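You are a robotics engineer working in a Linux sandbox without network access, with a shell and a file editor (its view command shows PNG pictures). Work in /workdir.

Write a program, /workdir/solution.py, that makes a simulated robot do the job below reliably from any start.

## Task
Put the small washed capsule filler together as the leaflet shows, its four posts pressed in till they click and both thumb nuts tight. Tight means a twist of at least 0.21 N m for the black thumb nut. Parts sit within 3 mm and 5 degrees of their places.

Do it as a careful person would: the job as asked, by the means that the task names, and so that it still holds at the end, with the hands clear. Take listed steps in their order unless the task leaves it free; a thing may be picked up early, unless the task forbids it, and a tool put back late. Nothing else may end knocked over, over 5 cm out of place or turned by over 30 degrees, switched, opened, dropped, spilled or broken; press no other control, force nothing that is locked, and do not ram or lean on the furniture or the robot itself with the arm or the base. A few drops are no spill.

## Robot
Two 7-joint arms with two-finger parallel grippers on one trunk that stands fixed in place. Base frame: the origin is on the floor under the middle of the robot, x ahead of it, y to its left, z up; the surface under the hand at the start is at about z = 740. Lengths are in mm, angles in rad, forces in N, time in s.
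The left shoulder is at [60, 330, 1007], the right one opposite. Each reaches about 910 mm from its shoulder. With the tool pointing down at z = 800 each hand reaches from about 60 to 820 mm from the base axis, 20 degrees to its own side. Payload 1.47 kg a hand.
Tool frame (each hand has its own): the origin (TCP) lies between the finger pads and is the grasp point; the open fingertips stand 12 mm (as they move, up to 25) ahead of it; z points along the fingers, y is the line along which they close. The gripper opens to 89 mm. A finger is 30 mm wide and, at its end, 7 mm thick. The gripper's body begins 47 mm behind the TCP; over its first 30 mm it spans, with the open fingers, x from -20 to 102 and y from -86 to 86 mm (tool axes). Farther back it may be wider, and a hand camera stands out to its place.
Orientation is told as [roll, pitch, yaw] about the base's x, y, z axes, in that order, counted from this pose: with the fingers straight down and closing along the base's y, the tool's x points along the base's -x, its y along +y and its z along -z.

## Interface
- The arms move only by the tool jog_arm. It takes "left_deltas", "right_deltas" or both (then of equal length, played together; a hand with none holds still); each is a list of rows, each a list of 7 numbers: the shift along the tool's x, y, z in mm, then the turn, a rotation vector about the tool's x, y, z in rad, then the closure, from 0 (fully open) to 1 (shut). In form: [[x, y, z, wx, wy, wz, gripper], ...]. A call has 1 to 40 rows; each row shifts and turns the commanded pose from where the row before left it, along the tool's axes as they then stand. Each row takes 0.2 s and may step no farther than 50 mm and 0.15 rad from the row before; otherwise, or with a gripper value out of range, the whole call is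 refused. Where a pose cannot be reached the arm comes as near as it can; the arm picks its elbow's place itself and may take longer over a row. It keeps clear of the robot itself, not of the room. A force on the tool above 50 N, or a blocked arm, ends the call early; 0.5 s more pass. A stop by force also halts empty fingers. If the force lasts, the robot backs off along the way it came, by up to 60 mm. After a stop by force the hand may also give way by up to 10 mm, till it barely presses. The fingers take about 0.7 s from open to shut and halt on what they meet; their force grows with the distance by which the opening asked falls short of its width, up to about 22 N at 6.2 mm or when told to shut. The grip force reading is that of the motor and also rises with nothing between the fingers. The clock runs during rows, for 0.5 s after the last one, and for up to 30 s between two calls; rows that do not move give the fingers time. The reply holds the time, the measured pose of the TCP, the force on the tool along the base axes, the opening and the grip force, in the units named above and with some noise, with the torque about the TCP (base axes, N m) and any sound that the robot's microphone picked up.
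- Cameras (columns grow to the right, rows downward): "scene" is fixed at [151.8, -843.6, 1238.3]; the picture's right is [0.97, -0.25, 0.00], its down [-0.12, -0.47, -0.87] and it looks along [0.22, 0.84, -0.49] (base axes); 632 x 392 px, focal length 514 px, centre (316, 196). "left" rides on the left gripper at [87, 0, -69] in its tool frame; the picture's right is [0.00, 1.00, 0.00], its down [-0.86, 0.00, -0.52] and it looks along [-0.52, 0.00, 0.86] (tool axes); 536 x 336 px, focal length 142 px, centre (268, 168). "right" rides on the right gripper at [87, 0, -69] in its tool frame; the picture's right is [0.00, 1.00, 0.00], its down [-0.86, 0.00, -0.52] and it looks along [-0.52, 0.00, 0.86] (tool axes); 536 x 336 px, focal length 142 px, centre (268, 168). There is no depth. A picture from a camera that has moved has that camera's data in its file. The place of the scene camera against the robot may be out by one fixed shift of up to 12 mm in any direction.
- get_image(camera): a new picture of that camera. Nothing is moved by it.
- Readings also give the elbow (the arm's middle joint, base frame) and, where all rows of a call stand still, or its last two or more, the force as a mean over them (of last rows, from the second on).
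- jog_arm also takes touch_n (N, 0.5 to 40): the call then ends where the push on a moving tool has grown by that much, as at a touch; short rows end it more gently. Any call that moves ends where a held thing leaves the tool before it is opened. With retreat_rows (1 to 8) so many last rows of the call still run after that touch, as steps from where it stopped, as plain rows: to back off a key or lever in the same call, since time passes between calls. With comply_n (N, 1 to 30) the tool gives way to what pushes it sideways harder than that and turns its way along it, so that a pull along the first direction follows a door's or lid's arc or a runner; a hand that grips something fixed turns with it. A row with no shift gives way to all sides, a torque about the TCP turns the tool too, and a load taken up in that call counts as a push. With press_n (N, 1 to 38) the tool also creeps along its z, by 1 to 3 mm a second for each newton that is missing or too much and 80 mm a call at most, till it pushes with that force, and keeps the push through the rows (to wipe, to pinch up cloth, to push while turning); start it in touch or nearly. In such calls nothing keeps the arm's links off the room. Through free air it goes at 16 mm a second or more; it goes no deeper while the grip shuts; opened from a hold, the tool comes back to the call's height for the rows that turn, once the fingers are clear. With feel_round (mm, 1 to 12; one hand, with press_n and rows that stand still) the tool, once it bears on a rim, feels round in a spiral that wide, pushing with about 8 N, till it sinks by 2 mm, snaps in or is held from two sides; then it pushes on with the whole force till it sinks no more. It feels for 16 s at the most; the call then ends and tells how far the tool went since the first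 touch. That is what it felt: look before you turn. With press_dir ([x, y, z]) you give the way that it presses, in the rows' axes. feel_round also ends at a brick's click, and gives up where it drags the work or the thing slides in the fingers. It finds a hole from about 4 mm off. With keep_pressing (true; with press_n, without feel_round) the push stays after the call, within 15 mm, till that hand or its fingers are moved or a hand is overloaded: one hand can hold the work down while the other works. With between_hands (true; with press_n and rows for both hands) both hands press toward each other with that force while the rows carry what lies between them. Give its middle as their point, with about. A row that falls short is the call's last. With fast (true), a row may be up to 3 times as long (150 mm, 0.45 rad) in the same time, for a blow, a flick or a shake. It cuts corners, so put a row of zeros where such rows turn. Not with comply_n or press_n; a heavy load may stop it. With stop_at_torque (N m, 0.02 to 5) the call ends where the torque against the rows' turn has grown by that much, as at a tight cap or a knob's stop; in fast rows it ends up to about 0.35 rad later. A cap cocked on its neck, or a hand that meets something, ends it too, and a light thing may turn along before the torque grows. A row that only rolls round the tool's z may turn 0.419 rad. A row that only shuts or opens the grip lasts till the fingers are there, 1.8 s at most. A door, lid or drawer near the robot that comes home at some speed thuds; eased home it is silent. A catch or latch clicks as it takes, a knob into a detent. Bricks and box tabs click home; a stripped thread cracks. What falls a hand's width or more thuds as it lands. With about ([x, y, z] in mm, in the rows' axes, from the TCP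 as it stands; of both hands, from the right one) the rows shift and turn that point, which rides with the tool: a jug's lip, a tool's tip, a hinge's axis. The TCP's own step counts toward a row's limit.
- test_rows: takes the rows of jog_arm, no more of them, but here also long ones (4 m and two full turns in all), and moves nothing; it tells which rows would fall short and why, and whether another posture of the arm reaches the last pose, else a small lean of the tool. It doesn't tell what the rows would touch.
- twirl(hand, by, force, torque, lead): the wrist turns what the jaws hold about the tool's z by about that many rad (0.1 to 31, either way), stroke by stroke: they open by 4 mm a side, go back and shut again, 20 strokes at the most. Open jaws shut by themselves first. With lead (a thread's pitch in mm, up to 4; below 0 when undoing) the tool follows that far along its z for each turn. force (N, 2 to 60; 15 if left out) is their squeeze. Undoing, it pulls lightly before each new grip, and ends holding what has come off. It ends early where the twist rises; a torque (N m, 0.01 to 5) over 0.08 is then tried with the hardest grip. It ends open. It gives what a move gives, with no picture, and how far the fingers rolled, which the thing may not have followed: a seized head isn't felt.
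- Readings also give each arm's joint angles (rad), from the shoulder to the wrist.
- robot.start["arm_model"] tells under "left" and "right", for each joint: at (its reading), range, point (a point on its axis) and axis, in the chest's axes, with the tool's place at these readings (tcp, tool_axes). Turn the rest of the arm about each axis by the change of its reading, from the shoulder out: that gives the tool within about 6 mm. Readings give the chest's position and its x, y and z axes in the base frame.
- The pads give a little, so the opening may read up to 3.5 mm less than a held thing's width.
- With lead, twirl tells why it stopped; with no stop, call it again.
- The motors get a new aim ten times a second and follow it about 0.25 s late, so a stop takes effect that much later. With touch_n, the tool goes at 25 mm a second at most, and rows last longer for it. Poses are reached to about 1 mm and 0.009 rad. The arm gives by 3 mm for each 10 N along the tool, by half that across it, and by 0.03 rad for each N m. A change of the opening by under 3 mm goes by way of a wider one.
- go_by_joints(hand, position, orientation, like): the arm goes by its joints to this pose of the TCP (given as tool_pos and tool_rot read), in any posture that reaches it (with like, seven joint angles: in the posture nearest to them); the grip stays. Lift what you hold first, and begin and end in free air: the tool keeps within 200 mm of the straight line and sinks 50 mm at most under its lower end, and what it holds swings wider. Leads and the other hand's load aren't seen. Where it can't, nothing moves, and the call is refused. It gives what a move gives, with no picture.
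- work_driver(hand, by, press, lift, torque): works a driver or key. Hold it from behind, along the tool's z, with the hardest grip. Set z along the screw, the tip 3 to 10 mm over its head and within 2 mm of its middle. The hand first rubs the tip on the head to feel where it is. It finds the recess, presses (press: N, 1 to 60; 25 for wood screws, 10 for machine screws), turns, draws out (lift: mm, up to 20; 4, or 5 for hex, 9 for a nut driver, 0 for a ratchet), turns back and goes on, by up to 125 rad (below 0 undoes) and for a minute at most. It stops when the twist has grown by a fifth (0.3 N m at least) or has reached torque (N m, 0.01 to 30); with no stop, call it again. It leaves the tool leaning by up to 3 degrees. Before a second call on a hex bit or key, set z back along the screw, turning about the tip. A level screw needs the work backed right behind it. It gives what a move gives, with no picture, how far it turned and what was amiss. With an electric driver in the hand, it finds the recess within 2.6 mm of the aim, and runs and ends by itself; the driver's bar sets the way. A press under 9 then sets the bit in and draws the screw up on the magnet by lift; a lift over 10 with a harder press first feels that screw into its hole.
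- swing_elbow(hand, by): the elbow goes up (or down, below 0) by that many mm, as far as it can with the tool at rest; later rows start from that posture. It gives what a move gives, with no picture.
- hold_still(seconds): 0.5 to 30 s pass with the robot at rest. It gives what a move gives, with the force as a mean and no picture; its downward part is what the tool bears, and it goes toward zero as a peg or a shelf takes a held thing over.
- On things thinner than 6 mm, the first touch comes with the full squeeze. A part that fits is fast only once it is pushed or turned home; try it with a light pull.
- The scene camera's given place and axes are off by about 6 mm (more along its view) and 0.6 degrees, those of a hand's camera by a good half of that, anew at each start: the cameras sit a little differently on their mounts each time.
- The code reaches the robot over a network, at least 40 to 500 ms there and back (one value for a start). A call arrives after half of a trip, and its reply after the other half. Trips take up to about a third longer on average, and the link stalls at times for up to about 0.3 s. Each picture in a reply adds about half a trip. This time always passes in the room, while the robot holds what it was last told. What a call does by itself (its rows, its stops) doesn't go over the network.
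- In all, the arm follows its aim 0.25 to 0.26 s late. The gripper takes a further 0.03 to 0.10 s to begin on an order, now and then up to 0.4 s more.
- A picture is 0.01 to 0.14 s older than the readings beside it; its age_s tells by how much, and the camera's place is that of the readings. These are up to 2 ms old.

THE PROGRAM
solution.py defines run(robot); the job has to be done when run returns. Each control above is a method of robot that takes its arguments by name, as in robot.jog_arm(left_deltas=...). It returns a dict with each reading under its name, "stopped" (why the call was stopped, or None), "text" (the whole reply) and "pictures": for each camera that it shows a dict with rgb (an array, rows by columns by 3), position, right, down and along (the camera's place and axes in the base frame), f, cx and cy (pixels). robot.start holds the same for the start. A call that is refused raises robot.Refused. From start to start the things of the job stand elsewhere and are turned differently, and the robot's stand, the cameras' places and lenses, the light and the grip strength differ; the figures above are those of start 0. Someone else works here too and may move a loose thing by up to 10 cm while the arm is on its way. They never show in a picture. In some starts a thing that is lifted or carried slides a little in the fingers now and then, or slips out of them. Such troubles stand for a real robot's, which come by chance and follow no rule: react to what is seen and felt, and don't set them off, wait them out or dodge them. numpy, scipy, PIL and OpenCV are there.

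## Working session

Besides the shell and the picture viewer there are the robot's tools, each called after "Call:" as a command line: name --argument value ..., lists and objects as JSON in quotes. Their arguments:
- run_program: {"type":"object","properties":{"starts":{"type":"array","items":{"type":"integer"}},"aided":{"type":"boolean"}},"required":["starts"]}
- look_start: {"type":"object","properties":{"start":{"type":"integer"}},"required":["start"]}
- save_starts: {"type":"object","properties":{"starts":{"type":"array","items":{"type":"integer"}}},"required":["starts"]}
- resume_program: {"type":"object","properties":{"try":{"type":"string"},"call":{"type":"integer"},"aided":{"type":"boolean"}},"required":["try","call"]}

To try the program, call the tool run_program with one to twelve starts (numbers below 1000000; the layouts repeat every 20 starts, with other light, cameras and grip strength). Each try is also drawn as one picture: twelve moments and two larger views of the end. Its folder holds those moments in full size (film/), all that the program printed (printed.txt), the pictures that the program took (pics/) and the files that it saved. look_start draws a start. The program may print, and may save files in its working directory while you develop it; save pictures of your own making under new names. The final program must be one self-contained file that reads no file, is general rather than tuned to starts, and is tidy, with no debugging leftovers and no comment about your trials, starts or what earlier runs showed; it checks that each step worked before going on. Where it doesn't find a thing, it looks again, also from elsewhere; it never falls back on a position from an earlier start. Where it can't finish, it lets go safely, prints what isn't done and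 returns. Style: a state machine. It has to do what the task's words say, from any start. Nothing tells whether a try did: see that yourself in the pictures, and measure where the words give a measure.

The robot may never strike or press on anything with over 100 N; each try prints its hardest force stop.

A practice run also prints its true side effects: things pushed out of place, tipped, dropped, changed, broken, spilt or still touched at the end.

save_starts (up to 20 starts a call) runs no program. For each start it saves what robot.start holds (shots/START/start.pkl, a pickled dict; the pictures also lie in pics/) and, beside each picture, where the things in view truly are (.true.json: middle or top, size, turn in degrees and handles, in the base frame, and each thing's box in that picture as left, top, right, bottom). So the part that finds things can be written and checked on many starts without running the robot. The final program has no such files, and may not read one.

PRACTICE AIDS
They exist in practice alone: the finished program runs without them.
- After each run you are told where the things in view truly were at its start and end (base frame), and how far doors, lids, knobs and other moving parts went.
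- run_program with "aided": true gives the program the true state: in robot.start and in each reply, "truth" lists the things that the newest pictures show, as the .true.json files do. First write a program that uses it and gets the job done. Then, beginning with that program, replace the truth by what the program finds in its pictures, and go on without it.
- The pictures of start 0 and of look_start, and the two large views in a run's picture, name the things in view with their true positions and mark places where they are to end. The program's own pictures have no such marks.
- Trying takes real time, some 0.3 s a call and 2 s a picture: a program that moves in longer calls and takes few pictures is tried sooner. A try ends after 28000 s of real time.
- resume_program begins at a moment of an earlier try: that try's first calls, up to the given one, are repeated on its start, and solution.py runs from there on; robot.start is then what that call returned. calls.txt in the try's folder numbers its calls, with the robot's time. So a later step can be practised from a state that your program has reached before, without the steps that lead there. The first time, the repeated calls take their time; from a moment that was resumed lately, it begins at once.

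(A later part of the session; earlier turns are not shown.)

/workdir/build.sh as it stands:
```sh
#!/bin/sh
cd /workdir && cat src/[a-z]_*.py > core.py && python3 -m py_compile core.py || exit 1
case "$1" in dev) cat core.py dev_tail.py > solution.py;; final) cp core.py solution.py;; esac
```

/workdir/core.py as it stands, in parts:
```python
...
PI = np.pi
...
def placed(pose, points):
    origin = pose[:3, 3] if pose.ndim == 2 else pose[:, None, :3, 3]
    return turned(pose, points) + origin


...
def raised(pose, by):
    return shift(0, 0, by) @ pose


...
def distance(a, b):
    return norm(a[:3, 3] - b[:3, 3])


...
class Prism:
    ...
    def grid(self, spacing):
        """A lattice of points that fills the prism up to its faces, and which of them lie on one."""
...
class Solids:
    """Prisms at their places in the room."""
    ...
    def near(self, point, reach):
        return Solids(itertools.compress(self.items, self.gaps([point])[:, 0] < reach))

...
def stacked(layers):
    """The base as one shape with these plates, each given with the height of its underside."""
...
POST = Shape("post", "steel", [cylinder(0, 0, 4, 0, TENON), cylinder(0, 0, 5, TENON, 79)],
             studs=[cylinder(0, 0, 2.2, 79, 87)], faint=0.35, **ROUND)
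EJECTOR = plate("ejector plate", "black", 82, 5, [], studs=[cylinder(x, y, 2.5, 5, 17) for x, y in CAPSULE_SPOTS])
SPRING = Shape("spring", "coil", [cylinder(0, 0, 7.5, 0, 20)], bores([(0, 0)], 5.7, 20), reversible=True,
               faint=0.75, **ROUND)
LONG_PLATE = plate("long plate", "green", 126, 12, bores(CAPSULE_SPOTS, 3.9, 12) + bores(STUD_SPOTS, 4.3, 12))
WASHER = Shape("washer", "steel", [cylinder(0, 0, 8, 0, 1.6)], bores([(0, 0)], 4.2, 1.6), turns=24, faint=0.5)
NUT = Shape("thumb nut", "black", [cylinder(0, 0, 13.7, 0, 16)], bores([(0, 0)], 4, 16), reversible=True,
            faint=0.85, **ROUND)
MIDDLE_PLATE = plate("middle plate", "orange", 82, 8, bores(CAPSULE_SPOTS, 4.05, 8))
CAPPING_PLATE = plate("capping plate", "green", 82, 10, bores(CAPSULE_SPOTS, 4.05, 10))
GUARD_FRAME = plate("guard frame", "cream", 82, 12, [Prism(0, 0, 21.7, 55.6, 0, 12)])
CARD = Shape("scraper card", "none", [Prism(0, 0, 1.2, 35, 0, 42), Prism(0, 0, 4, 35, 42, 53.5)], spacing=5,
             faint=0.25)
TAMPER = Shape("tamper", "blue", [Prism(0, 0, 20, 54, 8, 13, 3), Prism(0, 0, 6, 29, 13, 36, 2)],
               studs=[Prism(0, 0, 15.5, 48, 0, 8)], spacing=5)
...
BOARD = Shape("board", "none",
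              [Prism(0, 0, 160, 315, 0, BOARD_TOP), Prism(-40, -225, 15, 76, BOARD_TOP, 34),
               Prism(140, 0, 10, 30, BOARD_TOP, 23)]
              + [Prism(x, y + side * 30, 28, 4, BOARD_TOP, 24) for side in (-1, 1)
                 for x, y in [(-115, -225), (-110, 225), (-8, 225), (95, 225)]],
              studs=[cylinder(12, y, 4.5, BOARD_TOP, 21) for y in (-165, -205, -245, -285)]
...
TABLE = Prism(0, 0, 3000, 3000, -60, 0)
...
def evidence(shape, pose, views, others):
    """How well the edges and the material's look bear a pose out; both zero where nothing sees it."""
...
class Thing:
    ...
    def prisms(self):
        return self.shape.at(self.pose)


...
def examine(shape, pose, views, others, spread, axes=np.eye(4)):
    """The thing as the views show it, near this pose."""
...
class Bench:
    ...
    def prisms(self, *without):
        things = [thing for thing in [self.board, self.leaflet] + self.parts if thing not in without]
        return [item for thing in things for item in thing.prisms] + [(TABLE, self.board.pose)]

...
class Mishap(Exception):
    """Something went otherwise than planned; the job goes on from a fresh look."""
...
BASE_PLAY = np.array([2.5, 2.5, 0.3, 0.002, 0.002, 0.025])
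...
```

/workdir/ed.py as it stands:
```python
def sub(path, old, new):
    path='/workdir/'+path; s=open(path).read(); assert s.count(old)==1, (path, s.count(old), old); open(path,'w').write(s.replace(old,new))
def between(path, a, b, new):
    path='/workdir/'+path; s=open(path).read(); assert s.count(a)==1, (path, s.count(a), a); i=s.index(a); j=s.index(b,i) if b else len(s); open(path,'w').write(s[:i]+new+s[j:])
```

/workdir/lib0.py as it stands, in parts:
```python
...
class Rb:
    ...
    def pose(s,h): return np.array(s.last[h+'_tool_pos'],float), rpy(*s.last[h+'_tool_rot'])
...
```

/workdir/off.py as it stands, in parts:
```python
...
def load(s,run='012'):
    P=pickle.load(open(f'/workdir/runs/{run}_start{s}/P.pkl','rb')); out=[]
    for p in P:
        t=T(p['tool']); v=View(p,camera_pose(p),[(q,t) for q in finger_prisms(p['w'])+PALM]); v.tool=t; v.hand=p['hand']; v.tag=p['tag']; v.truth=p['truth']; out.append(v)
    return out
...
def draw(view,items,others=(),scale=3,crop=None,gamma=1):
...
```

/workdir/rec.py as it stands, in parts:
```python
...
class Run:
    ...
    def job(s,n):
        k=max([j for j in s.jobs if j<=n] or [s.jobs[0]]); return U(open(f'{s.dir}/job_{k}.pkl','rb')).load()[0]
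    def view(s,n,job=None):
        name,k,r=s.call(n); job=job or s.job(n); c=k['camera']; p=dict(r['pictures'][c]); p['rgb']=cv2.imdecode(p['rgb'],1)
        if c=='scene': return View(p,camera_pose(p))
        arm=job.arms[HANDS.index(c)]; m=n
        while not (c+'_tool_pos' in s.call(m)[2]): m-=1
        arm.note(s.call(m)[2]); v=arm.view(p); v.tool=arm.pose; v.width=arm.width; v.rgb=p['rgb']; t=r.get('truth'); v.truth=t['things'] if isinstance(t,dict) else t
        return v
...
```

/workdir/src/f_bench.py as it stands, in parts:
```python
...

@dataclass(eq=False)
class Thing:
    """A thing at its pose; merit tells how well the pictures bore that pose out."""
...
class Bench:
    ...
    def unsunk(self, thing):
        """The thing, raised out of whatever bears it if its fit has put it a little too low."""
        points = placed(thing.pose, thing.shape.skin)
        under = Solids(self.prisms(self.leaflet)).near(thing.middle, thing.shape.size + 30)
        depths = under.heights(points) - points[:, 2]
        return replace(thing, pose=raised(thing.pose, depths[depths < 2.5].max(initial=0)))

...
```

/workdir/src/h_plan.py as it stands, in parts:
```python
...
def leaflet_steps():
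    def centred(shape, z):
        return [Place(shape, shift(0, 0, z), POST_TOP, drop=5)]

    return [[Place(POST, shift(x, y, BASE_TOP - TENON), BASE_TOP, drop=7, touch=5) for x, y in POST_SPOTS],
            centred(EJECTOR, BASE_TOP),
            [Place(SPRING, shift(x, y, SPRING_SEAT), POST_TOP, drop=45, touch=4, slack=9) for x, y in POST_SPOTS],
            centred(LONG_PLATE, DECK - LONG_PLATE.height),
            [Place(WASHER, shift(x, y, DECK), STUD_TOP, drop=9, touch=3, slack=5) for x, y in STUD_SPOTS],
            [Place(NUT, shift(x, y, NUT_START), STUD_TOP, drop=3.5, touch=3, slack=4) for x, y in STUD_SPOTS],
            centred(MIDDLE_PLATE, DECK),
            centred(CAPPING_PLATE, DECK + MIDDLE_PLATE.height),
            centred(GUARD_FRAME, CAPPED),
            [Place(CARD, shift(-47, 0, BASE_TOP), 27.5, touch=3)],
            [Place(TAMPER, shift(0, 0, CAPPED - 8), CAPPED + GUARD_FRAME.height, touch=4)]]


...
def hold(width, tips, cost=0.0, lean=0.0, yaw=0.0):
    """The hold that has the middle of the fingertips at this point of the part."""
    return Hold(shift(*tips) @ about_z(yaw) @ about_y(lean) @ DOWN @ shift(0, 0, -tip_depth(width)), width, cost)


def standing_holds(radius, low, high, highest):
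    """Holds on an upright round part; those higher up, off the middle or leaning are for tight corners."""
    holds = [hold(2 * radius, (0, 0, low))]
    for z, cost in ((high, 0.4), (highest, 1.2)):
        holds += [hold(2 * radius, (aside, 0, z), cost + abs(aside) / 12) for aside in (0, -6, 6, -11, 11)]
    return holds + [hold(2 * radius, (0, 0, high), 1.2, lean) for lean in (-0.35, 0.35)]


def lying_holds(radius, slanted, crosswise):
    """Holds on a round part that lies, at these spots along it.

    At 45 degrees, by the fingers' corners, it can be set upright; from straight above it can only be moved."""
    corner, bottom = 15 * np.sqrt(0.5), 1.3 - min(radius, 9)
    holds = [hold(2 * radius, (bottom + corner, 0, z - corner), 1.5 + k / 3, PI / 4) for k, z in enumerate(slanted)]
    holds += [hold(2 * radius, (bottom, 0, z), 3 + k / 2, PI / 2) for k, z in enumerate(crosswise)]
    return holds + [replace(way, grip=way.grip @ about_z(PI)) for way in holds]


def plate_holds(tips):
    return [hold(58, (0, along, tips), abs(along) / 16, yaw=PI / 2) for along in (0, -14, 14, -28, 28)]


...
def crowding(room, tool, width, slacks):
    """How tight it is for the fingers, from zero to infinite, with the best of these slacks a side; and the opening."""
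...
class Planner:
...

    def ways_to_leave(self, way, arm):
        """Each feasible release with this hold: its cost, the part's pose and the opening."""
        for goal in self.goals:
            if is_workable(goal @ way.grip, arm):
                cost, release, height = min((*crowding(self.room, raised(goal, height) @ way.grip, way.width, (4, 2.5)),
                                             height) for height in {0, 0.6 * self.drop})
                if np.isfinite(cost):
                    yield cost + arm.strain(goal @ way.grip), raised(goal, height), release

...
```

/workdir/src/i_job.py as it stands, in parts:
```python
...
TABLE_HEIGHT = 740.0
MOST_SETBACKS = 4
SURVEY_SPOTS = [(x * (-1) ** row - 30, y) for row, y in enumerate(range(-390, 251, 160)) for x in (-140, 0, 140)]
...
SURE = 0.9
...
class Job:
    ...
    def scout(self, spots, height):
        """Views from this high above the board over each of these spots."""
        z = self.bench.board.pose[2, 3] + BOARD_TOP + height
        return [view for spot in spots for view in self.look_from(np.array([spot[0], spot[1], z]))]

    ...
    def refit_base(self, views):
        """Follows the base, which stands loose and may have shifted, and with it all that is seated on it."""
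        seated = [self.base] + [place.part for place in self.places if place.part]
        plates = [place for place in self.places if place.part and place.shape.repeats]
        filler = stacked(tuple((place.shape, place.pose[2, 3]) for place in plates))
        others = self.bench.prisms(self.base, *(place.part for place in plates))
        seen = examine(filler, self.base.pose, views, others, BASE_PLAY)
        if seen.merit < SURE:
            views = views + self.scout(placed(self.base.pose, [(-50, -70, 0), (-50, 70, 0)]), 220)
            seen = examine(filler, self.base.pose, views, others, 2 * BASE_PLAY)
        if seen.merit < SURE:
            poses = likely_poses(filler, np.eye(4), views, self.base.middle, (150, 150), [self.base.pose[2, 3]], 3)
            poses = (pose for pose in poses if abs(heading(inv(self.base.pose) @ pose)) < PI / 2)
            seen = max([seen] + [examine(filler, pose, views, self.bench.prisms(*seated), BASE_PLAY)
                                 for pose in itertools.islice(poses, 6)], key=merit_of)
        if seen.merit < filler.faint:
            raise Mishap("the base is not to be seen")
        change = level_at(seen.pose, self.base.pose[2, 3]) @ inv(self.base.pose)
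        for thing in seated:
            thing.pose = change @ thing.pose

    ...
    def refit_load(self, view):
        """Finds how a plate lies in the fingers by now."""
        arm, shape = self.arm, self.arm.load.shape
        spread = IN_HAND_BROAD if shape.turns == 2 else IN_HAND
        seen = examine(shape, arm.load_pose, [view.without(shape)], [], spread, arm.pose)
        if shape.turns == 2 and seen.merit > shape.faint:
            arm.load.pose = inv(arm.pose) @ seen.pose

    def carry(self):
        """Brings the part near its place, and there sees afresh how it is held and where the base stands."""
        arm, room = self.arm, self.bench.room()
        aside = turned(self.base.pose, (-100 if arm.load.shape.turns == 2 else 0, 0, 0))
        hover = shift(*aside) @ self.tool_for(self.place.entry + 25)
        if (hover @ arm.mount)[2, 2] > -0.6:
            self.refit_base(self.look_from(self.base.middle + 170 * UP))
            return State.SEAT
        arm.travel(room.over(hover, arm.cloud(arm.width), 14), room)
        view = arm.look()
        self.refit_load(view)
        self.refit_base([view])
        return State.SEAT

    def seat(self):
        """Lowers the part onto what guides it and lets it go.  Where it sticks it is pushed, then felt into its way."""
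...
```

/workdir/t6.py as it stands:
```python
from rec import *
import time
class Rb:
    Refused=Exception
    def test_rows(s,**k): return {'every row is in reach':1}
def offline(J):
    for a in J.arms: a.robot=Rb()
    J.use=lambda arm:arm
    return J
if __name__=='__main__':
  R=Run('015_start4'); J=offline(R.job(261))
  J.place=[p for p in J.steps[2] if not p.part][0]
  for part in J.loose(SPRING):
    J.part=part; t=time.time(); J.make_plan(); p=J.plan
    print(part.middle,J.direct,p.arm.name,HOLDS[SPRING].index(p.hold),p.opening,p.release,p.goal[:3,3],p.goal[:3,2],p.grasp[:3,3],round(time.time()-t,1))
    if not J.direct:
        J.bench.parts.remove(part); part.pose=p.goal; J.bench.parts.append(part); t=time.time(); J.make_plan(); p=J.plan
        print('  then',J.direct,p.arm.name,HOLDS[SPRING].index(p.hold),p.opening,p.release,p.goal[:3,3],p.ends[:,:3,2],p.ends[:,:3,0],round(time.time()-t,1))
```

```bash
cd /workdir; export OMP_NUM_THREADS=1; cat > t8.py <<'E'
from rec import *
R=Run('017_start4'); J=R.job(816)
plates=[p for p in J.places if p.part and p.shape.repeats]
F=stacked(tuple((p.shape,p.pose[2,3]) for p in plates)); others=J.bench.prisms(J.base,*(p.part for p in plates))
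ims=[]
for n in (803,819,822,825):
    v=R.view(n,J if n>810 else None); s=examine(F,J.base.pose,[v],others,BASE_PLAY)
    print(n,v.eye,evidence(F,J.base.pose,[v],others),s.merit,s.pose[:3,3]); ims.append(draw(v,[(F,J.base.pose)],scale=2))
grid(ims,'v/a.png',2,0.7)
E
python3 t8.py
```

```text
803 [547.91 108.77 965.27] (np.float64(0.5667940048048425), np.float64(0.6304235458374023)) 1.1990827134263902 [545.56 110.62 752.28]
819 [482.64 111.47 929.28] (np.float64(0.128498138018499), np.float64(0.43143272399902344)) 0.5790455141297128 [545.02 110.08 751.6 ]
822 [495.47  40.22 970.65] (np.float64(0.1588977591286146), np.float64(0.46992355585098267)) 0.6501766233563496 [545.5  109.75 752.02]
825 [493.98 182.41 974.41] (np.float64(0.20216890876597762), np.float64(0.33056825399398804)) 0.5443425006332182 [545.08 110.58 752.56]
```

View /workdir/v/a.png

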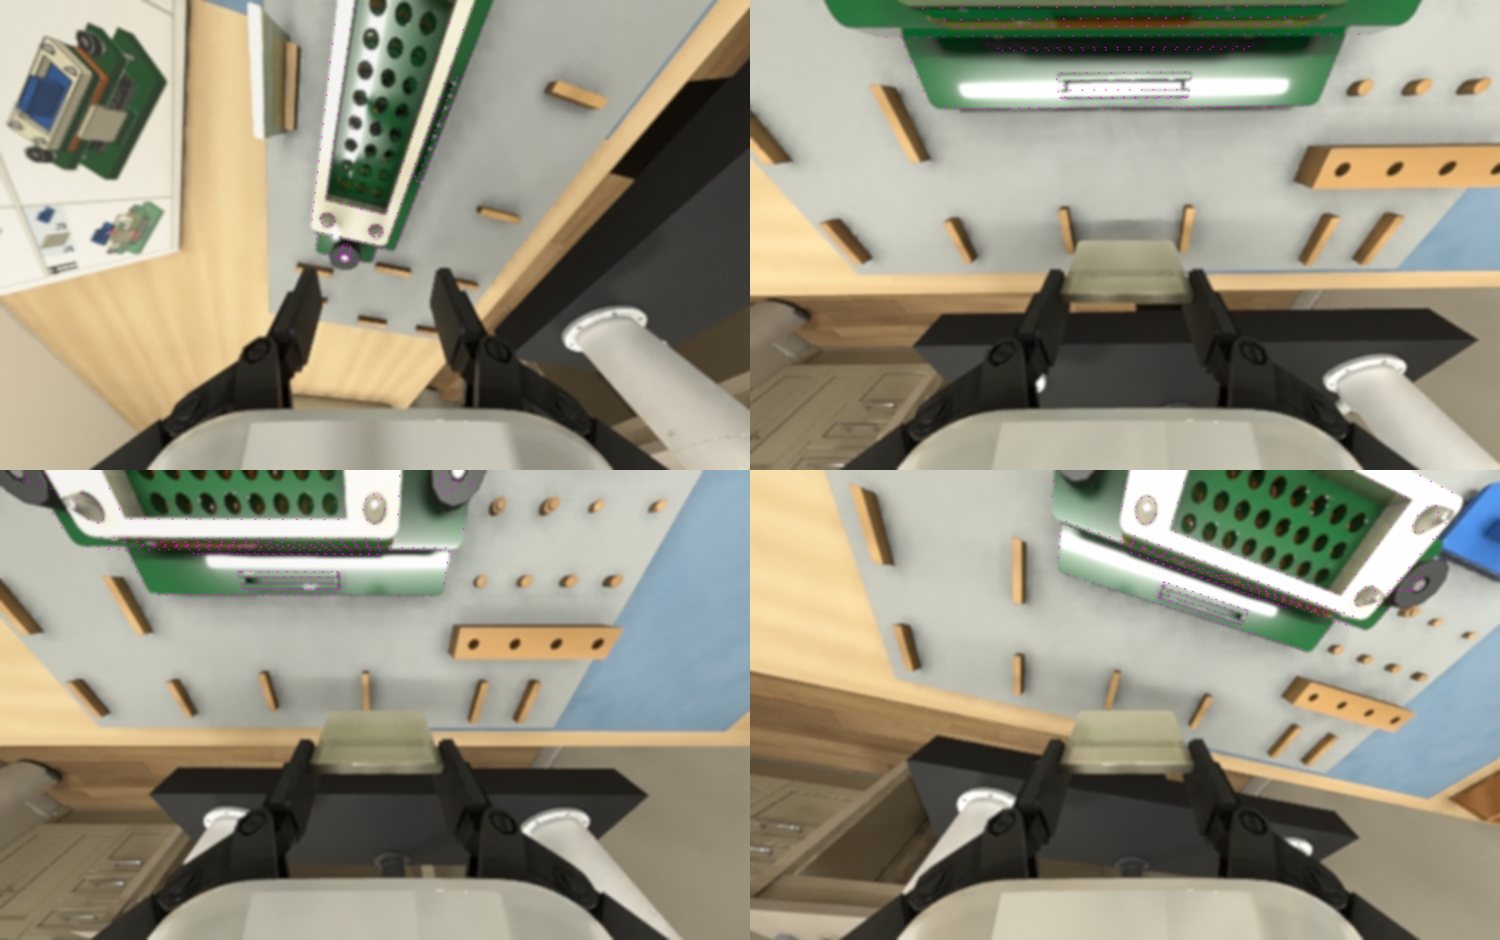

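```bash
cd /workdir
cat > e1.py <<'E'
from ed import *
sub('src/f_bench.py','''        """The thing, raised out of whatever bears it if its fit has put it a little too low."""
        points = placed(thing.pose, thing.shape.skin)
        under = Solids(self.prisms(self.leaflet)).near(thing.middle, thing.shape.size + 30)
''','''        """The thing, raised out of the board or the table if its fit has put it a little too low."""
        points = placed(thing.pose, thing.shape.skin)
        under = Solids((prism, self.board.pose) for prism in (BOARD.prisms[0], TABLE))
''')
between('src/h_plan.py','def standing_holds(','def lying_holds','''def standing_holds(radius, high, highest):
    """Holds on an upright round part; those higher up, off the middle or leaning are for tight corners."""
    holds = [hold(2 * radius, (0, 0, 2)), hold(2 * radius, (0, 0, 5), 0.3)]
    for z, cost in ((high, 1.0), (highest, 2.0)):
        holds += [hold(2 * radius, (aside, 0, z), cost + abs(aside) / 12) for aside in (0, -6, 6, -11, 11)]
    return holds + [hold(2 * radius, (0, 0, high), 1.8, lean) for lean in (-0.35, 0.35)]


''')
between('src/h_plan.py','def plate_holds(','@dataclass(eq=False)\nclass Plan:','''# The deeper a part sits between the pads, the farther it can slide there without falling.
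PLATE_HOLDS = [hold(58, (0, along, tips), cost + abs(along) / 16, yaw=PI / 2)
               for tips, cost in ((-7, 0), (-3, 1), (1.2, 2), (3, 4)) for along in (0, -14, 14, -28, 28)]
PINCH = hold(16, (0, 0, 0.7), 1.5)
SCREWING = hold(26.8, (0, 0, 4))
HOLDS = {
    POST: [hold(10, (0, 0, 55))] + lying_holds(5, (62, 50, 72), (45, 25, 65)),
    SPRING: standing_holds(7.5, 11, 14.5) + lying_holds(7.5, (10, 13, 7), (10, 16, 21)),
    WASHER: [hold(16, (0, 0, -6)), hold(16, (0, 0, -2), 0.8), PINCH],
    NUT: standing_holds(13.4, 8, 11) + lying_holds(13.4, (8,), (8, 16)),
    CARD: [hold(70, (aside, 0, z), cost) for aside in (-5, 5) for z, cost in ((28, 0), (39, 1))],
    TAMPER: [hold(12, (0, 0, z), cost, lean, PI / 2)
             for z, cost, lean in ((16, 0, 0), (22, 0.6, 0), (26, 1.5, -0.35), (26, 1.5, 0.35))],
    **dict.fromkeys((EJECTOR, LONG_PLATE, MIDDLE_PLATE, CAPPING_PLATE, GUARD_FRAME), PLATE_HOLDS),
}


''')
sub('src/h_plan.py','POST_TOP, drop=5)]','POST_TOP, drop=12, slack=2.2)]')
sub('src/h_plan.py','''                cost, release, height = min((*crowding(self.room, raised(goal, height) @ way.grip, way.width, (4, 2.5)),
                                             height) for height in {0, 0.6 * self.drop})
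''','''                cost, release, height = min(self.release(way, goal, share * self.drop) for share in (0, 0.4, 0.8))
''')
sub('src/h_plan.py','''    def ways_to_leave(self, way, arm):''','''    def release(self, way, goal, height):
        cost, opening = crowding(self.room, raised(goal, height) @ way.grip, way.width, (4, 2.5))
        return cost + 0.01 * height, opening, height

    def ways_to_leave(self, way, arm):''')
sub('src/h_plan.py','''STUD_TOP, drop=9, touch=3, slack=5)''','''STUD_TOP, drop=10, touch=3, slack=5)''')
sub('src/i_job.py','''(-100 if arm.load.shape.turns == 2 else 0, 0, 0))''','''(-100 if arm.load.shape.repeats else 0, 0, 0))''')
sub('src/i_job.py','''        seen = examine(filler, self.base.pose, views, others, BASE_PLAY)
        if seen.merit < SURE:
            views = views + self.scout(placed(self.base.pose, [(-50, -70, 0), (-50, 70, 0)]), 220)
            seen = examine(filler, self.base.pose, views, others, 2 * BASE_PLAY)
        if seen.merit < SURE:
''','''
        def is_sure(fit):
            return fit.merit > (filler.faint if distance(fit.pose, self.base.pose) < 2 else SURE)

        seen = examine(filler, self.base.pose, views, others, BASE_PLAY)
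        if not is_sure(seen):
            views = views + self.scout(placed(self.base.pose, [(0, -60, 0), (0, 60, 0)]), 240)
            seen = examine(filler, self.base.pose, views, others, 2 * BASE_PLAY)
        if not is_sure(seen):
''')
sub('src/i_job.py','''        if seen.merit < filler.faint:
            raise Mishap("the base is not to be seen")
        change''','''        if seen.merit < (0.7 if distance(seen.pose, self.base.pose) < 2 else 1) * filler.faint:
            raise Mishap("the base is not to be seen")
        change''')
sub('src/i_job.py','''        if shape.turns == 2 and seen.merit > shape.faint:
            arm.load.pose''','''        if shape.turns == 2 and seen.merit > max(shape.faint, 0.7):
            arm.load.pose''')
E
python3 e1.py; ./build.sh dev; export OMP_NUM_THREADS=1; cat t7.py; (python3 t7.py 0 2 > v/o1.txt 2>&1 &) ; timeout 500 python3 t7.py 15 11 2>&1 | tail -50; cat v/o1.txt | tail -50
```

```text
# plan the whole job offline from the truth of each layout
from rec import *
from off import start_views
from t6 import Rb, offline
import time, os
N={'coil spring':SPRING,'black thumb nut':NUT,'small blue tamper':TAMPER,'small guard frame':GUARD_FRAME,'ejector plate':EJECTOR}
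LF=pickle.load(open('leaflets.pkl','rb')) if os.path.exists('leaflets.pkl') else {}
for s in map(int,sys.argv[1:]):
    V,board,TT=start_views(s)
    st=pickle.load(open(f'shots/{s}/start.pkl','rb')); rb=Rb(); rb.start=st
    J=offline(Job(rb)); J.bench=B=Bench(board)
    if s not in LF:
        LF[s]=home_in(LEAFLET,B.leaflet.pose,V,B.prisms(B.leaflet),(30,35,.5,.003,.003,.14),crowd=1200); pickle.dump(LF,open('leaflets.pkl','wb'))
    B.leaflet.pose=LF[s]
    for a in J.arms: a.pose=a.home
    for t in TT:
        sh=N.get(t['name'])
        if not sh: continue
        if sh.turns==2:
            p=B.of_shape(sh)[0]; p.pose=frame(t['centre'],(0,0,np.radians(t['yaw']-90)))@shift(*-sh.middle)
            if t['tilt']>3: p.pose=p.pose
        elif all(norm(p.middle-t['centre'])>3 for p in B.of_shape(sh)):
            B.parts.append(Thing(sh,frame(t['centre'],(0,0,np.radians(t['yaw']-90)))@about_y(np.radians(t['tilt']))@shift(*-sh.middle)))
    J.base=B.of_shape(BASE)[0]; out=[]; t0=time.time(); J.arm=J.arms[1]
    while True:
        J.nuts_tight=True; stt=J.choose()
        if stt is State.WITHDRAW: break
        nm=J.place.shape.name[:3]
        if stt is State.SEARCH:
            out.append(nm+'?'); J.place.part=Thing(J.place.shape,J.base.pose@J.place.pose); B.parts.append(J.place.part); continue
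        try:
            for k in range(3):
                J.make_plan(); p=J.plan; J.arm=p.arm; p.arm.pose=p.goal@p.hold.grip
                room=B.room(J.part); g=room.clearance(placed(p.grasp,gripper_skin(p.opening))); g2=room.clearance(placed(p.ends[1],gripper_skin(p.release)))
                h=HOLDS[J.part.shape].index(p.hold)
                out.append(f"{nm}{p.arm.name[0].upper()}{h or ''}"+('' if J.direct else 'VIA')+(f'(t{g:.1f})' if g<2.4 else '')+(f'(r{g2:.1f})' if g2<2.4 else '')+(f'(s{(p.opening-p.hold.width)/2:.0f})' if p.opening-p.hold.width<7 else ''))
                if J.direct: break
                J.part.pose=p.goal
        except Mishap as m: out.append(f'{nm}FAIL{J.part.middle.round()}')
        J.part.pose=J.base.pose@J.place.pose; J.place.part=J.part
        if J.part.shape is NUT: J.part.pose=raised(J.part.pose,-6)
    print(s,f'{time.time()-t0:.0f}s',' '.join(out),flush=True)
15 11s posR posR posR posR ejeL sprL sprL3 sprL20 sprL lonL wasL wasL thu? thu? midR capR guaL scrL2 tamR1
11 15s posR posR posR posR ejeL sprL sprL3 sprR3 sprR lonR wasR wasR thu? thu? midR capL guaR10 scrR2 tamR1
0 9s posR posR posR posR ejeL10 sprL sprR sprR sprR lonR wasR wasR thu? thu? midR capR guaR5 scrR tamR1
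2 17s posR posR posR posR ejeL10 sprL sprL sprL2 sprR lonR wasR wasR thu? thu? midR capL guaL scrL2 tamL1
```

```bash
cd /workdir; sed -i 's/J.make_plan(); p=J.plan; J.arm=p.arm/p=J.make_plan()\n                if p is None: raise Mishap("x")\n                J.arm=p.arm/' t7.py; sed -i 's/^MOST_SETBACKS = 4/MOST_SETBACKS = 5/' src/i_job.py; ./build.sh dev; python3 -c "import solution"
```

```text
(no output)
```

Call:
run_program --starts '[0,2,6,9,11,15,16,19]' --aided true

```text
start 0: the program ran to its end; ended at 826 s after 572 calls; force stops 0; side effects: none; picture: runs/018_start0/film.png
truly, at the start (base frame, mm): coil spring middle [447.0, -358.0, 750.0], turned -159.0 degrees; coil spring middle [452.0, -269.0, 762.0], turned 39.0 degrees; coil spring middle [574.0, -269.0, 750.0], turned -166.0 degrees; coil spring middle [344.0, 12.0, 762.0], turned -73.0 degrees; ejector plate middle [537.0, 313.0, 760.0], turned -17.0 degrees; long hole plate middle [285.0, 10.0, 770.0], turned -90.0 degrees; small middle plate middle [275.0, 235.0, 768.0], turned -90.0 degrees; small capping plate middle [377.0, 235.0, 769.0], turned -90.0 degrees; small guard frame middle [344.0, -374.0, 752.0], turned -135.0 degrees; steel washer middle [447.0, -155.0, 761.0], turned -90.0 degrees; steel washer middle [447.0, -195.0, 761.0], turned -90.0 degrees; small blue tamper middle [510.0, -215.0, 770.0], turned -90.0 degrees; white scraper card middle [525.0, 10.0, 779.0], turned -90.0 degrees; guide post middle [345.0, -155.0, 795.0], turned -90.0 degrees; guide post middle [345.0, -195.0, 795.0], turned -90.0 degrees; guide post middle [345.0, -235.0, 795.0], turned -90.0 degrees
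truly, at the end (base frame, mm): coil spring middle [426.0, -60.0, 785.0], turned -96.0 degrees; coil spring middle [426.0, 81.0, 785.0], turned 104.0 degrees; coil spring middle [462.0, -61.0, 785.0], turned 153.0 degrees; ejector plate middle [444.0, 10.0, 778.0], turned -90.0 degrees; long hole plate middle [445.0, 10.0, 801.0], turned -90.0 degrees; small middle plate middle [275.0, 235.0, 768.0], turned -90.0 degrees; small capping plate middle [377.0, 235.0, 769.0], turned -90.0 degrees; small guard frame middle [344.0, -375.0, 752.0], turned -135.0 degrees; steel washer middle [445.0, 122.0, 808.0], turned -74.0 degrees; steel washer middle [433.0, -195.0, 753.0], turned -74.0 degrees; small blue tamper middle [510.0, -215.0, 770.0], turned -90.0 degrees; white scraper card middle [525.0, 10.0, 779.0], turned -90.0 degrees; guide post middle [463.0, 80.0, 802.0], turned -75.0 degrees; guide post middle [427.0, 80.0, 802.0], turned -75.0 degrees; guide post middle [462.0, -60.0, 802.0], turned -75.0 degrees; guide post middle [426.0, -60.0, 802.0], turned -61.0 degrees
10 placed, 826s; s way; the long plate is caught on what guides it; check: the base is not to be seen; pick: the fingers did not get hold of the washer; pick: the fingers did not get hold of the washer; pick: the fingers did not get hold of the washer; pick: the fingers did not get hold of the washer; pick: the fingers did not get hold of the washer; pick: the fingers did not get hold of the washer; not done: washer, thumb nut, thumb nut, middle plate, capping plate, guard frame, scraper card, tamper, tightening

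start 2: the program ran to its end; ended at 658 s after 497 calls; force stops 0; side effects: none; picture: runs/018_start2/film.png
truly, at the start (base frame, mm): coil spring middle [397.0, -145.0, 762.0], turned 139.0 degrees; coil spring middle [351.0, 29.0, 762.0], turned -5.0 degrees; coil spring middle [396.0, -243.0, 762.0], turned 149.0 degrees; coil spring middle [443.0, -274.0, 750.0], turned 144.0 degrees; ejector plate middle [534.0, 357.0, 760.0], turned -32.0 degrees; long hole plate middle [285.0, 60.0, 770.0], turned -90.0 degrees; small middle plate middle [275.0, 285.0, 768.0], turned -90.0 degrees; small capping plate middle [377.0, 285.0, 769.0], turned -90.0 degrees; small guard frame middle [270.0, -165.0, 770.0], turned -90.0 degrees; steel washer middle [447.0, -105.0, 761.0], turned -90.0 degrees; steel washer middle [447.0, -145.0, 761.0], turned -90.0 degrees; small blue tamper middle [540.0, -77.0, 770.0], turned 81.0 degrees; white scraper card middle [525.0, 60.0, 779.0], turned -90.0 degrees; guide post middle [345.0, -105.0, 795.0], turned -90.0 degrees; guide post middle [345.0, -145.0, 795.0], turned -90.0 degrees; guide post middle [345.0, -185.0, 795.0], turned -90.0 degrees
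truly, at the end (base frame, mm): coil spring middle [463.0, 131.0, 785.0], turned 167.0 degrees; coil spring middle [427.0, -9.0, 785.0], turned 36.0 degrees; coil spring middle [428.0, 131.0, 785.0], turned 180.0 degrees; ejector plate middle [446.0, 61.0, 778.0], turned -90.0 degrees; long hole plate middle [446.0, 60.0, 801.0], turned -90.0 degrees; small middle plate middle [275.0, 285.0, 768.0], turned -90.0 degrees; small capping plate middle [377.0, 285.0, 769.0], turned -90.0 degrees; small guard frame middle [270.0, -165.0, 770.0], turned -90.0 degrees; steel washer middle [460.0, -112.0, 753.0], turned -139.0 degrees; steel washer middle [447.0, -145.0, 761.0], turned -90.0 degrees; small blue tamper middle [540.0, -77.0, 770.0], turned 81.0 degrees; white scraper card middle [525.0, 60.0, 779.0], turned -90.0 degrees; guide post middle [464.0, 130.0, 802.0], turned -75.0 degrees; guide post middle [428.0, 131.0, 802.0], turned -75.0 degrees; guide post middle [463.0, -10.0, 802.0], turned -75.0 degrees; guide post middle [427.0, -9.0, 802.0], turned -61.0 degrees
10 placed, 658s; pick: the fingers did not get hold of the ejector plate; pick: the fingers did not get hold of the washer; lan.opening, s.plan.release, 'wind', np.array([s.plan.arm.winding(p) for p in (s.plan.grasp, s.plan.goal @ s.plan.hold.grip)]), 'goal', s.plan.goal[:3, 3]))
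                                                                           ^^^^^^^^^^
AttributeError: 'NoneType' object has no attribute 'arm'

start 6: the program ran to its end; ended at 1151 s after 798 calls; force stops 0; side effects: none; picture: runs/018_start6/film.png
truly, at the start (base frame, mm): coil spring middle [360.0, -377.0, 750.0], turned 59.0 degrees; coil spring middle [500.0, -352.0, 762.0], turned -143.0 degrees; coil spring middle [506.0, -403.0, 750.0], turned -40.0 degrees; coil spring middle [278.0, -146.0, 762.0], turned -60.0 degrees; ejector plate middle [530.0, 185.0, 772.0], turned -90.0 degrees; long hole plate middle [335.0, -40.0, 770.0], turned -90.0 degrees; small middle plate middle [325.0, 185.0, 768.0], turned -90.0 degrees; small capping plate middle [427.0, 185.0, 769.0], turned -90.0 degrees; small guard frame middle [320.0, -265.0, 770.0], turned -90.0 degrees; steel washer middle [497.0, -205.0, 761.0], turned -90.0 degrees; steel washer middle [497.0, -245.0, 761.0], turned -90.0 degrees; small blue tamper middle [581.0, -228.0, 770.0], turned -80.0 degrees; white scraper card middle [575.0, -40.0, 779.0], turned -90.0 degrees; guide post middle [395.0, -205.0, 795.0], turned -90.0 degrees; guide post middle [395.0, -245.0, 795.0], turned -90.0 degrees; guide post middle [395.0, -285.0, 795.0], turned -90.0 degrees
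truly, at the end (base frame, mm): coil spring middle [477.0, -109.0, 785.0], turned 154.0 degrees; ejector plate middle [495.0, -40.0, 778.0], turned -90.0 degrees; long hole plate middle [495.0, -41.0, 801.0], turned -90.0 degrees; small middle plate middle [495.0, -41.0, 811.0], turned -90.0 degrees; small capping plate middle [495.0, -40.0, 820.0], turned -90.0 degrees; small guard frame middle [496.0, -40.0, 831.0], turned -90.0 degrees; small blue tamper middle [496.0, -40.0, 835.0], turned -90.0 degrees; white scraper card middle [448.0, -41.0, 797.0], turned -90.0 degrees; guide post middle [513.0, -110.0, 802.0], turned -90.0 degrees; guide post middle [477.0, -110.0, 802.0], turned -75.0 degrees; guide post middle [513.0, 30.0, 802.0], turned -60.0 degrees; guide post middle [477.0, 30.0, 802.0], turned -45.0 degrees; black thumb nut middle [495.0, 72.0, 816.0], turned 56.0 degrees; black thumb nut middle [495.0, -152.0, 816.0], turned -82.0 degrees; green t-shirt middle [421.0, 700.0, 770.0], its own corners (two of the hem, then the upper outer ends) [[320.0, 716.0, 746.0], [464.0, 782.0, 753.0], [462.0, 755.0, 745.0], [341.0, 659.0, 745.0]], the middle of its top edge [455.0, 681.0, 754.0], 22% lying open; divider middle [615.0, -650.0, 774.0], turned 0.0 degrees
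19 placed, 1151s; pick: the fingers did not get hold of the washer; thumb nuts tight; the filler is together

start 9: the program ran to its end; ended at 617 s after 430 calls; force stops 0; side effects: none; picture: runs/018_start9/film.png
truly, at the start (base frame, mm): coil spring middle [211.0, 55.0, 750.0], turned -108.0 degrees; coil spring middle [197.0, -70.0, 750.0], turned 59.0 degrees; coil spring middle [556.0, -18.0, 750.0], turned 13.0 degrees; coil spring middle [367.0, -377.0, 747.0], turned -1.0 degrees; ejector plate middle [480.0, 185.0, 772.0], turned -90.0 degrees; long hole plate middle [285.0, -40.0, 770.0], turned -90.0 degrees; small middle plate middle [275.0, 185.0, 768.0], turned -90.0 degrees; small capping plate middle [377.0, 185.0, 769.0], turned -90.0 degrees; small guard frame middle [270.0, -265.0, 770.0], turned -90.0 degrees; steel washer middle [447.0, -205.0, 761.0], turned -90.0 degrees; steel washer middle [447.0, -245.0, 761.0], turned -90.0 degrees; small blue tamper middle [513.0, -394.0, 758.0], turned 19.0 degrees; white scraper card middle [525.0, -40.0, 779.0], turned -90.0 degrees; guide post middle [345.0, -205.0, 795.0], turned -90.0 degrees; guide post middle [345.0, -245.0, 795.0], turned -90.0 degrees; guide post middle [345.0, -285.0, 795.0], turned -90.0 degrees
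truly, at the end (base frame, mm): coil spring middle [462.0, 30.0, 785.0], turned -138.0 degrees; coil spring middle [425.0, -110.0, 785.0], turned 22.0 degrees; ejector plate middle [443.0, -40.0, 778.0], turned -90.0 degrees; long hole plate middle [444.0, -40.0, 801.0], turned -90.0 degrees; small middle plate middle [275.0, 185.0, 768.0], turned -90.0 degrees; small capping plate middle [377.0, 185.0, 769.0], turned -90.0 degrees; small guard frame middle [270.0, -265.0, 770.0], turned -90.0 degrees; steel washer middle [445.0, -187.0, 753.0], turned -178.0 degrees; steel washer middle [447.0, -245.0, 761.0], turned -90.0 degrees; small blue tamper middle [513.0, -394.0, 758.0], turned 19.0 degrees; white scraper card middle [525.0, -40.0, 779.0], turned -90.0 degrees; guide post middle [462.0, -110.0, 802.0], turned -90.0 degrees; guide post middle [426.0, -110.0, 802.0], turned -75.0 degrees; guide post middle [462.0, 30.0, 802.0], turned -60.0 degrees; guide post middle [426.0, 30.0, 802.0], turned -45.0 degrees; black thumb nut middle [436.0, -313.0, 760.0], turned -105.0 degrees
9 placed, 617s; seat: the long plate does not find its way; the long plate is caught on what guides it; check: the base is not to be seen; pick: the fingers did not get hold of the washer; pick: the fingers did not get hold of the washer; pick: the fingers did not get hold of the washer; pick: the fingers did not get hold of the washer; not done: washer, washer, thumb nut, thumb nut, middle plate, capping plate, guard frame, scraper card, tamper, tightening

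start 11: the program ran to its end; ended at 934 s after 507 calls; force stops 0; side effects: none; picture: runs/018_start11/film.png
truly, at the start (base frame, mm): coil spring middle [288.0, -166.0, 750.0], turned 123.0 degrees; coil spring middle [338.0, -200.0, 762.0], turned 54.0 degrees; coil spring middle [635.0, -57.0, 762.0], turned 177.0 degrees; coil spring middle [639.0, -322.0, 750.0], turned 119.0 degrees; ejector plate middle [580.0, 235.0, 772.0], turned -90.0 degrees; long hole plate middle [385.0, 10.0, 770.0], turned -90.0 degrees; small middle plate middle [375.0, 235.0, 768.0], turned -90.0 degrees; small capping plate middle [477.0, 235.0, 769.0], turned -90.0 degrees; small guard frame middle [439.0, -374.0, 746.0], turned 4.0 degrees; steel washer middle [547.0, -155.0, 761.0], turned -90.0 degrees; steel washer middle [547.0, -195.0, 761.0], turned -90.0 degrees; small blue tamper middle [610.0, -215.0, 770.0], turned -90.0 degrees; white scraper card middle [625.0, 10.0, 779.0], turned -90.0 degrees; guide post middle [445.0, -155.0, 795.0], turned -90.0 degrees; guide post middle [445.0, -195.0, 795.0], turned -90.0 degrees; guide post middle [445.0, -235.0, 795.0], turned -90.0 degrees
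truly, at the end (base frame, mm): coil spring middle [526.0, 104.0, 785.0], turned 28.0 degrees; coil spring middle [562.0, 106.0, 785.0], turned -90.0 degrees; ejector plate middle [549.0, 35.0, 778.0], turned -86.0 degrees; long hole plate middle [589.0, 42.0, 815.0], turned -110.0 degrees; small middle plate middle [375.0, 235.0, 768.0], turned -90.0 degrees; small capping plate middle [475.0, 243.0, 769.0], turned -88.0 degrees; small guard frame middle [439.0, -374.0, 746.0], turned 4.0 degrees; steel washer middle [550.0, -161.0, 759.0], turned -121.0 degrees; steel washer middle [547.0, -195.0, 761.0], turned -90.0 degrees; small blue tamper middle [610.0, -215.0, 770.0], turned -90.0 degrees; white scraper card middle [625.0, 9.0, 779.0], turned -90.0 degrees; guide post middle [563.0, 106.0, 802.0], turned -73.0 degrees; guide post middle [527.0, 103.0, 802.0], turned -70.0 degrees; black thumb nut middle [313.0, -43.0, 750.0], turned -169.0 degrees; black thumb nut middle [547.0, -281.0, 760.0], turned -90.0 degrees; green t-shirt middle [471.0, 750.0, 770.0], its own corners (two of the hem, then the upper outer ends) [[370.0, 766.0, 746.0], [514.0, 832.0, 753.0], [512.0, 805.0, 745.0], [391.0, 709.0, 745.0]], the middle of its top edge [505.0, 731.0, 754.0], 22% lying open
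9 placed, 934s;  spring is no longer where it was; the spring is no longer where it was; seat: the long plate does not find its way; seat: the long plate does not find its way; the long plate is caught on what guides it; check: the base is not to be seen; pick: the fingers did not get hold of the washer; pick: the fingers did not get hold of the washer; the washer is no longer where it was; not done: washer, washer, thumb nut, thumb nut, middle plate, capping plate, guard frame, scraper card, tamper, tightening

start 15: the program ran to its end; ended at 297 s after 208 calls; force stops 0; side effects: none; picture: runs/018_start15/film.png
truly, at the start (base frame, mm): coil spring middle [209.0, -200.0, 750.0], turned -12.0 degrees; coil spring middle [408.0, -323.0, 747.0], turned 3.0 degrees; coil spring middle [540.0, -121.0, 762.0], turned -27.0 degrees; coil spring middle [287.0, -347.0, 750.0], turned -101.0 degrees; ejector plate middle [480.0, 235.0, 772.0], turned -90.0 degrees; long hole plate middle [285.0, 10.0, 770.0], turned -90.0 degrees; small middle plate middle [275.0, 235.0, 768.0], turned -90.0 degrees; small capping plate middle [377.0, 235.0, 769.0], turned -90.0 degrees; small guard frame middle [270.0, -215.0, 770.0], turned -90.0 degrees; steel washer middle [447.0, -155.0, 761.0], turned -90.0 degrees; steel washer middle [447.0, -195.0, 761.0], turned -90.0 degrees; small blue tamper middle [540.0, -319.0, 766.0], turned -15.0 degrees; white scraper card middle [525.0, 10.0, 779.0], turned -90.0 degrees; guide post middle [345.0, -155.0, 795.0], turned -90.0 degrees; guide post middle [345.0, -195.0, 795.0], turned -90.0 degrees; guide post middle [345.0, -235.0, 795.0], turned -90.0 degrees
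truly, at the end (base frame, mm): coil spring middle [209.0, -200.0, 750.0], turned -12.0 degrees; coil spring middle [408.0, -323.0, 747.0], turned 3.0 degrees; coil spring middle [540.0, -121.0, 762.0], turned -27.0 degrees; coil spring middle [287.0, -347.0, 750.0], turned -101.0 degrees; ejector plate middle [480.0, 235.0, 772.0], turned -90.0 degrees; long hole plate middle [284.0, 10.0, 770.0], turned -91.0 degrees; small middle plate middle [275.0, 235.0, 768.0], turned -90.0 degrees; small capping plate middle [377.0, 235.0, 769.0], turned -90.0 degrees; small guard frame middle [270.0, -215.0, 770.0], turned -90.0 degrees; steel washer middle [447.0, -155.0, 761.0], turned -90.0 degrees; steel washer middle [447.0, -195.0, 761.0], turned -90.0 degrees; small blue tamper middle [540.0, -318.0, 766.0], turned -15.0 degrees; white scraper card middle [525.0, 10.0, 779.0], turned -90.0 degrees; guide post middle [318.0, -94.0, 757.0], turned 7.0 degrees; guide post middle [345.0, -235.0, 795.0], turned -90.0 degrees; guide post middle [345.0, -275.0, 795.0], turned -90.0 degrees
1 placed, 297s; carry: the post left the fingers; the post is no longer where it was; pick: the fingers did not get hold of the post; pick: the fingers did not get hold of the post; pick: the fingers did not get hold of the post; pick: the fingers did not get hold of the post; not done: post, post, post, ejector plate, spring, spring, spring, spring, long plate, washer, washer, thumb nut, thumb nut, middle plate, capping plate, guard frame, scraper card, tamper, tightening

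start 16: the program ran to its end; ended at 660 s after 429 calls; force stops 0; side effects: none; picture: runs/018_start16/film.png
truly, at the start (base frame, mm): coil spring middle [356.0, 73.0, 762.0], turned -7.0 degrees; coil spring middle [415.0, -286.0, 762.0], turned -126.0 degrees; coil spring middle [489.0, -326.0, 762.0], turned 28.0 degrees; coil spring middle [226.0, -167.0, 762.0], turned -23.0 degrees; ejector plate middle [480.0, 185.0, 772.0], turned -90.0 degrees; long hole plate middle [285.0, -40.0, 770.0], turned -90.0 degrees; small middle plate middle [275.0, 185.0, 768.0], turned -90.0 degrees; small capping plate middle [377.0, 185.0, 769.0], turned -90.0 degrees; small guard frame middle [319.0, -466.0, 746.0], turned -148.0 degrees; steel washer middle [447.0, -245.0, 761.0], turned -90.0 degrees; small blue tamper middle [580.0, -294.0, 765.0], turned -169.0 degrees; white scraper card middle [525.0, -40.0, 779.0], turned -90.0 degrees; guide post middle [345.0, -205.0, 795.0], turned -90.0 degrees; guide post middle [345.0, -245.0, 795.0], turned -90.0 degrees; guide post middle [345.0, -285.0, 795.0], turned -90.0 degrees; guide post middle [345.0, -325.0, 795.0], turned -90.0 degrees
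truly, at the end (base frame, mm): coil spring middle [428.0, -109.0, 785.0], turned -54.0 degrees; coil spring middle [428.0, 30.0, 785.0], turned 72.0 degrees; coil spring middle [463.0, 30.0, 785.0], turned -25.0 degrees; ejector plate middle [445.0, -39.0, 778.0], turned -90.0 degrees; long hole plate middle [446.0, -25.0, 852.0], turned 90.0 degrees; small middle plate middle [275.0, 185.0, 768.0], turned -90.0 degrees; small capping plate middle [377.0, 185.0, 769.0], turned -90.0 degrees; small guard frame middle [319.0, -466.0, 746.0], turned -148.0 degrees; steel washer middle [447.0, -205.0, 761.0], turned -90.0 degrees; steel washer middle [447.0, -245.0, 761.0], turned -90.0 degrees; small blue tamper middle [580.0, -294.0, 765.0], turned -169.0 degrees; white scraper card middle [525.0, -40.0, 779.0], turned -90.0 degrees; guide post middle [463.0, -110.0, 802.0], turned -90.0 degrees; guide post middle [427.0, -110.0, 802.0], turned -75.0 degrees; guide post middle [463.0, 30.0, 802.0], turned -60.0 degrees; guide post middle [427.0, 30.0, 802.0], turned -45.0 degrees
9 placed, 660s; seat: the long plate does not find its way; seat: the long plate does not find its way; seat: the long plate does not find its way; seat: the long plate does not find its way; seat: the long plate does not find its way; the long plate is caught on what guides it; check: the base is not to be seen; not done: washer, washer, thumb nut, thumb nut, middle plate, capping plate, guard frame, scraper card, tamper, tightening

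start 19: the program ran to its end; ended at 295 s after 200 calls; force stops 0; side effects: none; picture: runs/018_start19/film.png
truly, at the start (base frame, mm): coil spring middle [611.0, -294.0, 750.0], turned 91.0 degrees; coil spring middle [399.0, -19.0, 762.0], turned 160.0 degrees; coil spring middle [360.0, -414.0, 750.0], turned -77.0 degrees; coil spring middle [423.0, -293.0, 762.0], turned -169.0 degrees; ejector plate middle [530.0, 185.0, 772.0], turned -90.0 degrees; long hole plate middle [335.0, -40.0, 770.0], turned -90.0 degrees; small middle plate middle [325.0, 185.0, 768.0], turned -90.0 degrees; small capping plate middle [427.0, 185.0, 769.0], turned -90.0 degrees; small guard frame middle [320.0, -265.0, 770.0], turned -90.0 degrees; small blue tamper middle [560.0, -265.0, 770.0], turned -90.0 degrees; white scraper card middle [575.0, -40.0, 779.0], turned -90.0 degrees; guide post middle [395.0, -205.0, 795.0], turned -90.0 degrees; guide post middle [395.0, -245.0, 795.0], turned -90.0 degrees; guide post middle [395.0, -285.0, 795.0], turned -90.0 degrees; guide post middle [395.0, -325.0, 795.0], turned -90.0 degrees; black thumb nut middle [573.0, -365.0, 752.0], turned -176.0 degrees
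truly, at the end (base frame, mm): coil spring middle [611.0, -294.0, 750.0], turned 91.0 degrees; coil spring middle [399.0, -19.0, 762.0], turned 160.0 degrees; coil spring middle [360.0, -414.0, 750.0], turned -77.0 degrees; coil spring middle [423.0, -293.0, 762.0], turned -169.0 degrees; ejector plate middle [530.0, 185.0, 772.0], turned -90.0 degrees; long hole plate middle [335.0, -40.0, 770.0], turned -90.0 degrees; small middle plate middle [325.0, 185.0, 768.0], turned -90.0 degrees; small capping plate middle [427.0, 185.0, 769.0], turned -90.0 degrees; small guard frame middle [320.0, -265.0, 770.0], turned -90.0 degrees; steel washer middle [497.0, -205.0, 761.0], turned -90.0 degrees; steel washer middle [497.0, -245.0, 761.0], turned -90.0 degrees; small blue tamper middle [560.0, -265.0, 770.0], turned -90.0 degrees; white scraper card middle [575.0, -40.0, 779.0], turned -90.0 degrees; guide post middle [559.0, -104.0, 757.0], turned 179.0 degrees; guide post middle [395.0, -245.0, 795.0], turned -90.0 degrees; guide post middle [395.0, -285.0, 795.0], turned -90.0 degrees
0 placed, 295s; push_home: the post does not click in; pick: the fingers did not get hold of the post; pick: the fingers did not get hold of the post; pick: the fingers did not get hold of the post; pick: the fingers did not get hold of the post; pick: the fingers did not get hold of the post; not done: post, post, post, post, ejector plate, spring, spring, spring, spring, long plate, washer, washer, thumb nut, thumb nut, middle plate, capping plate, guard frame, scraper card, tamper, tightening
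```

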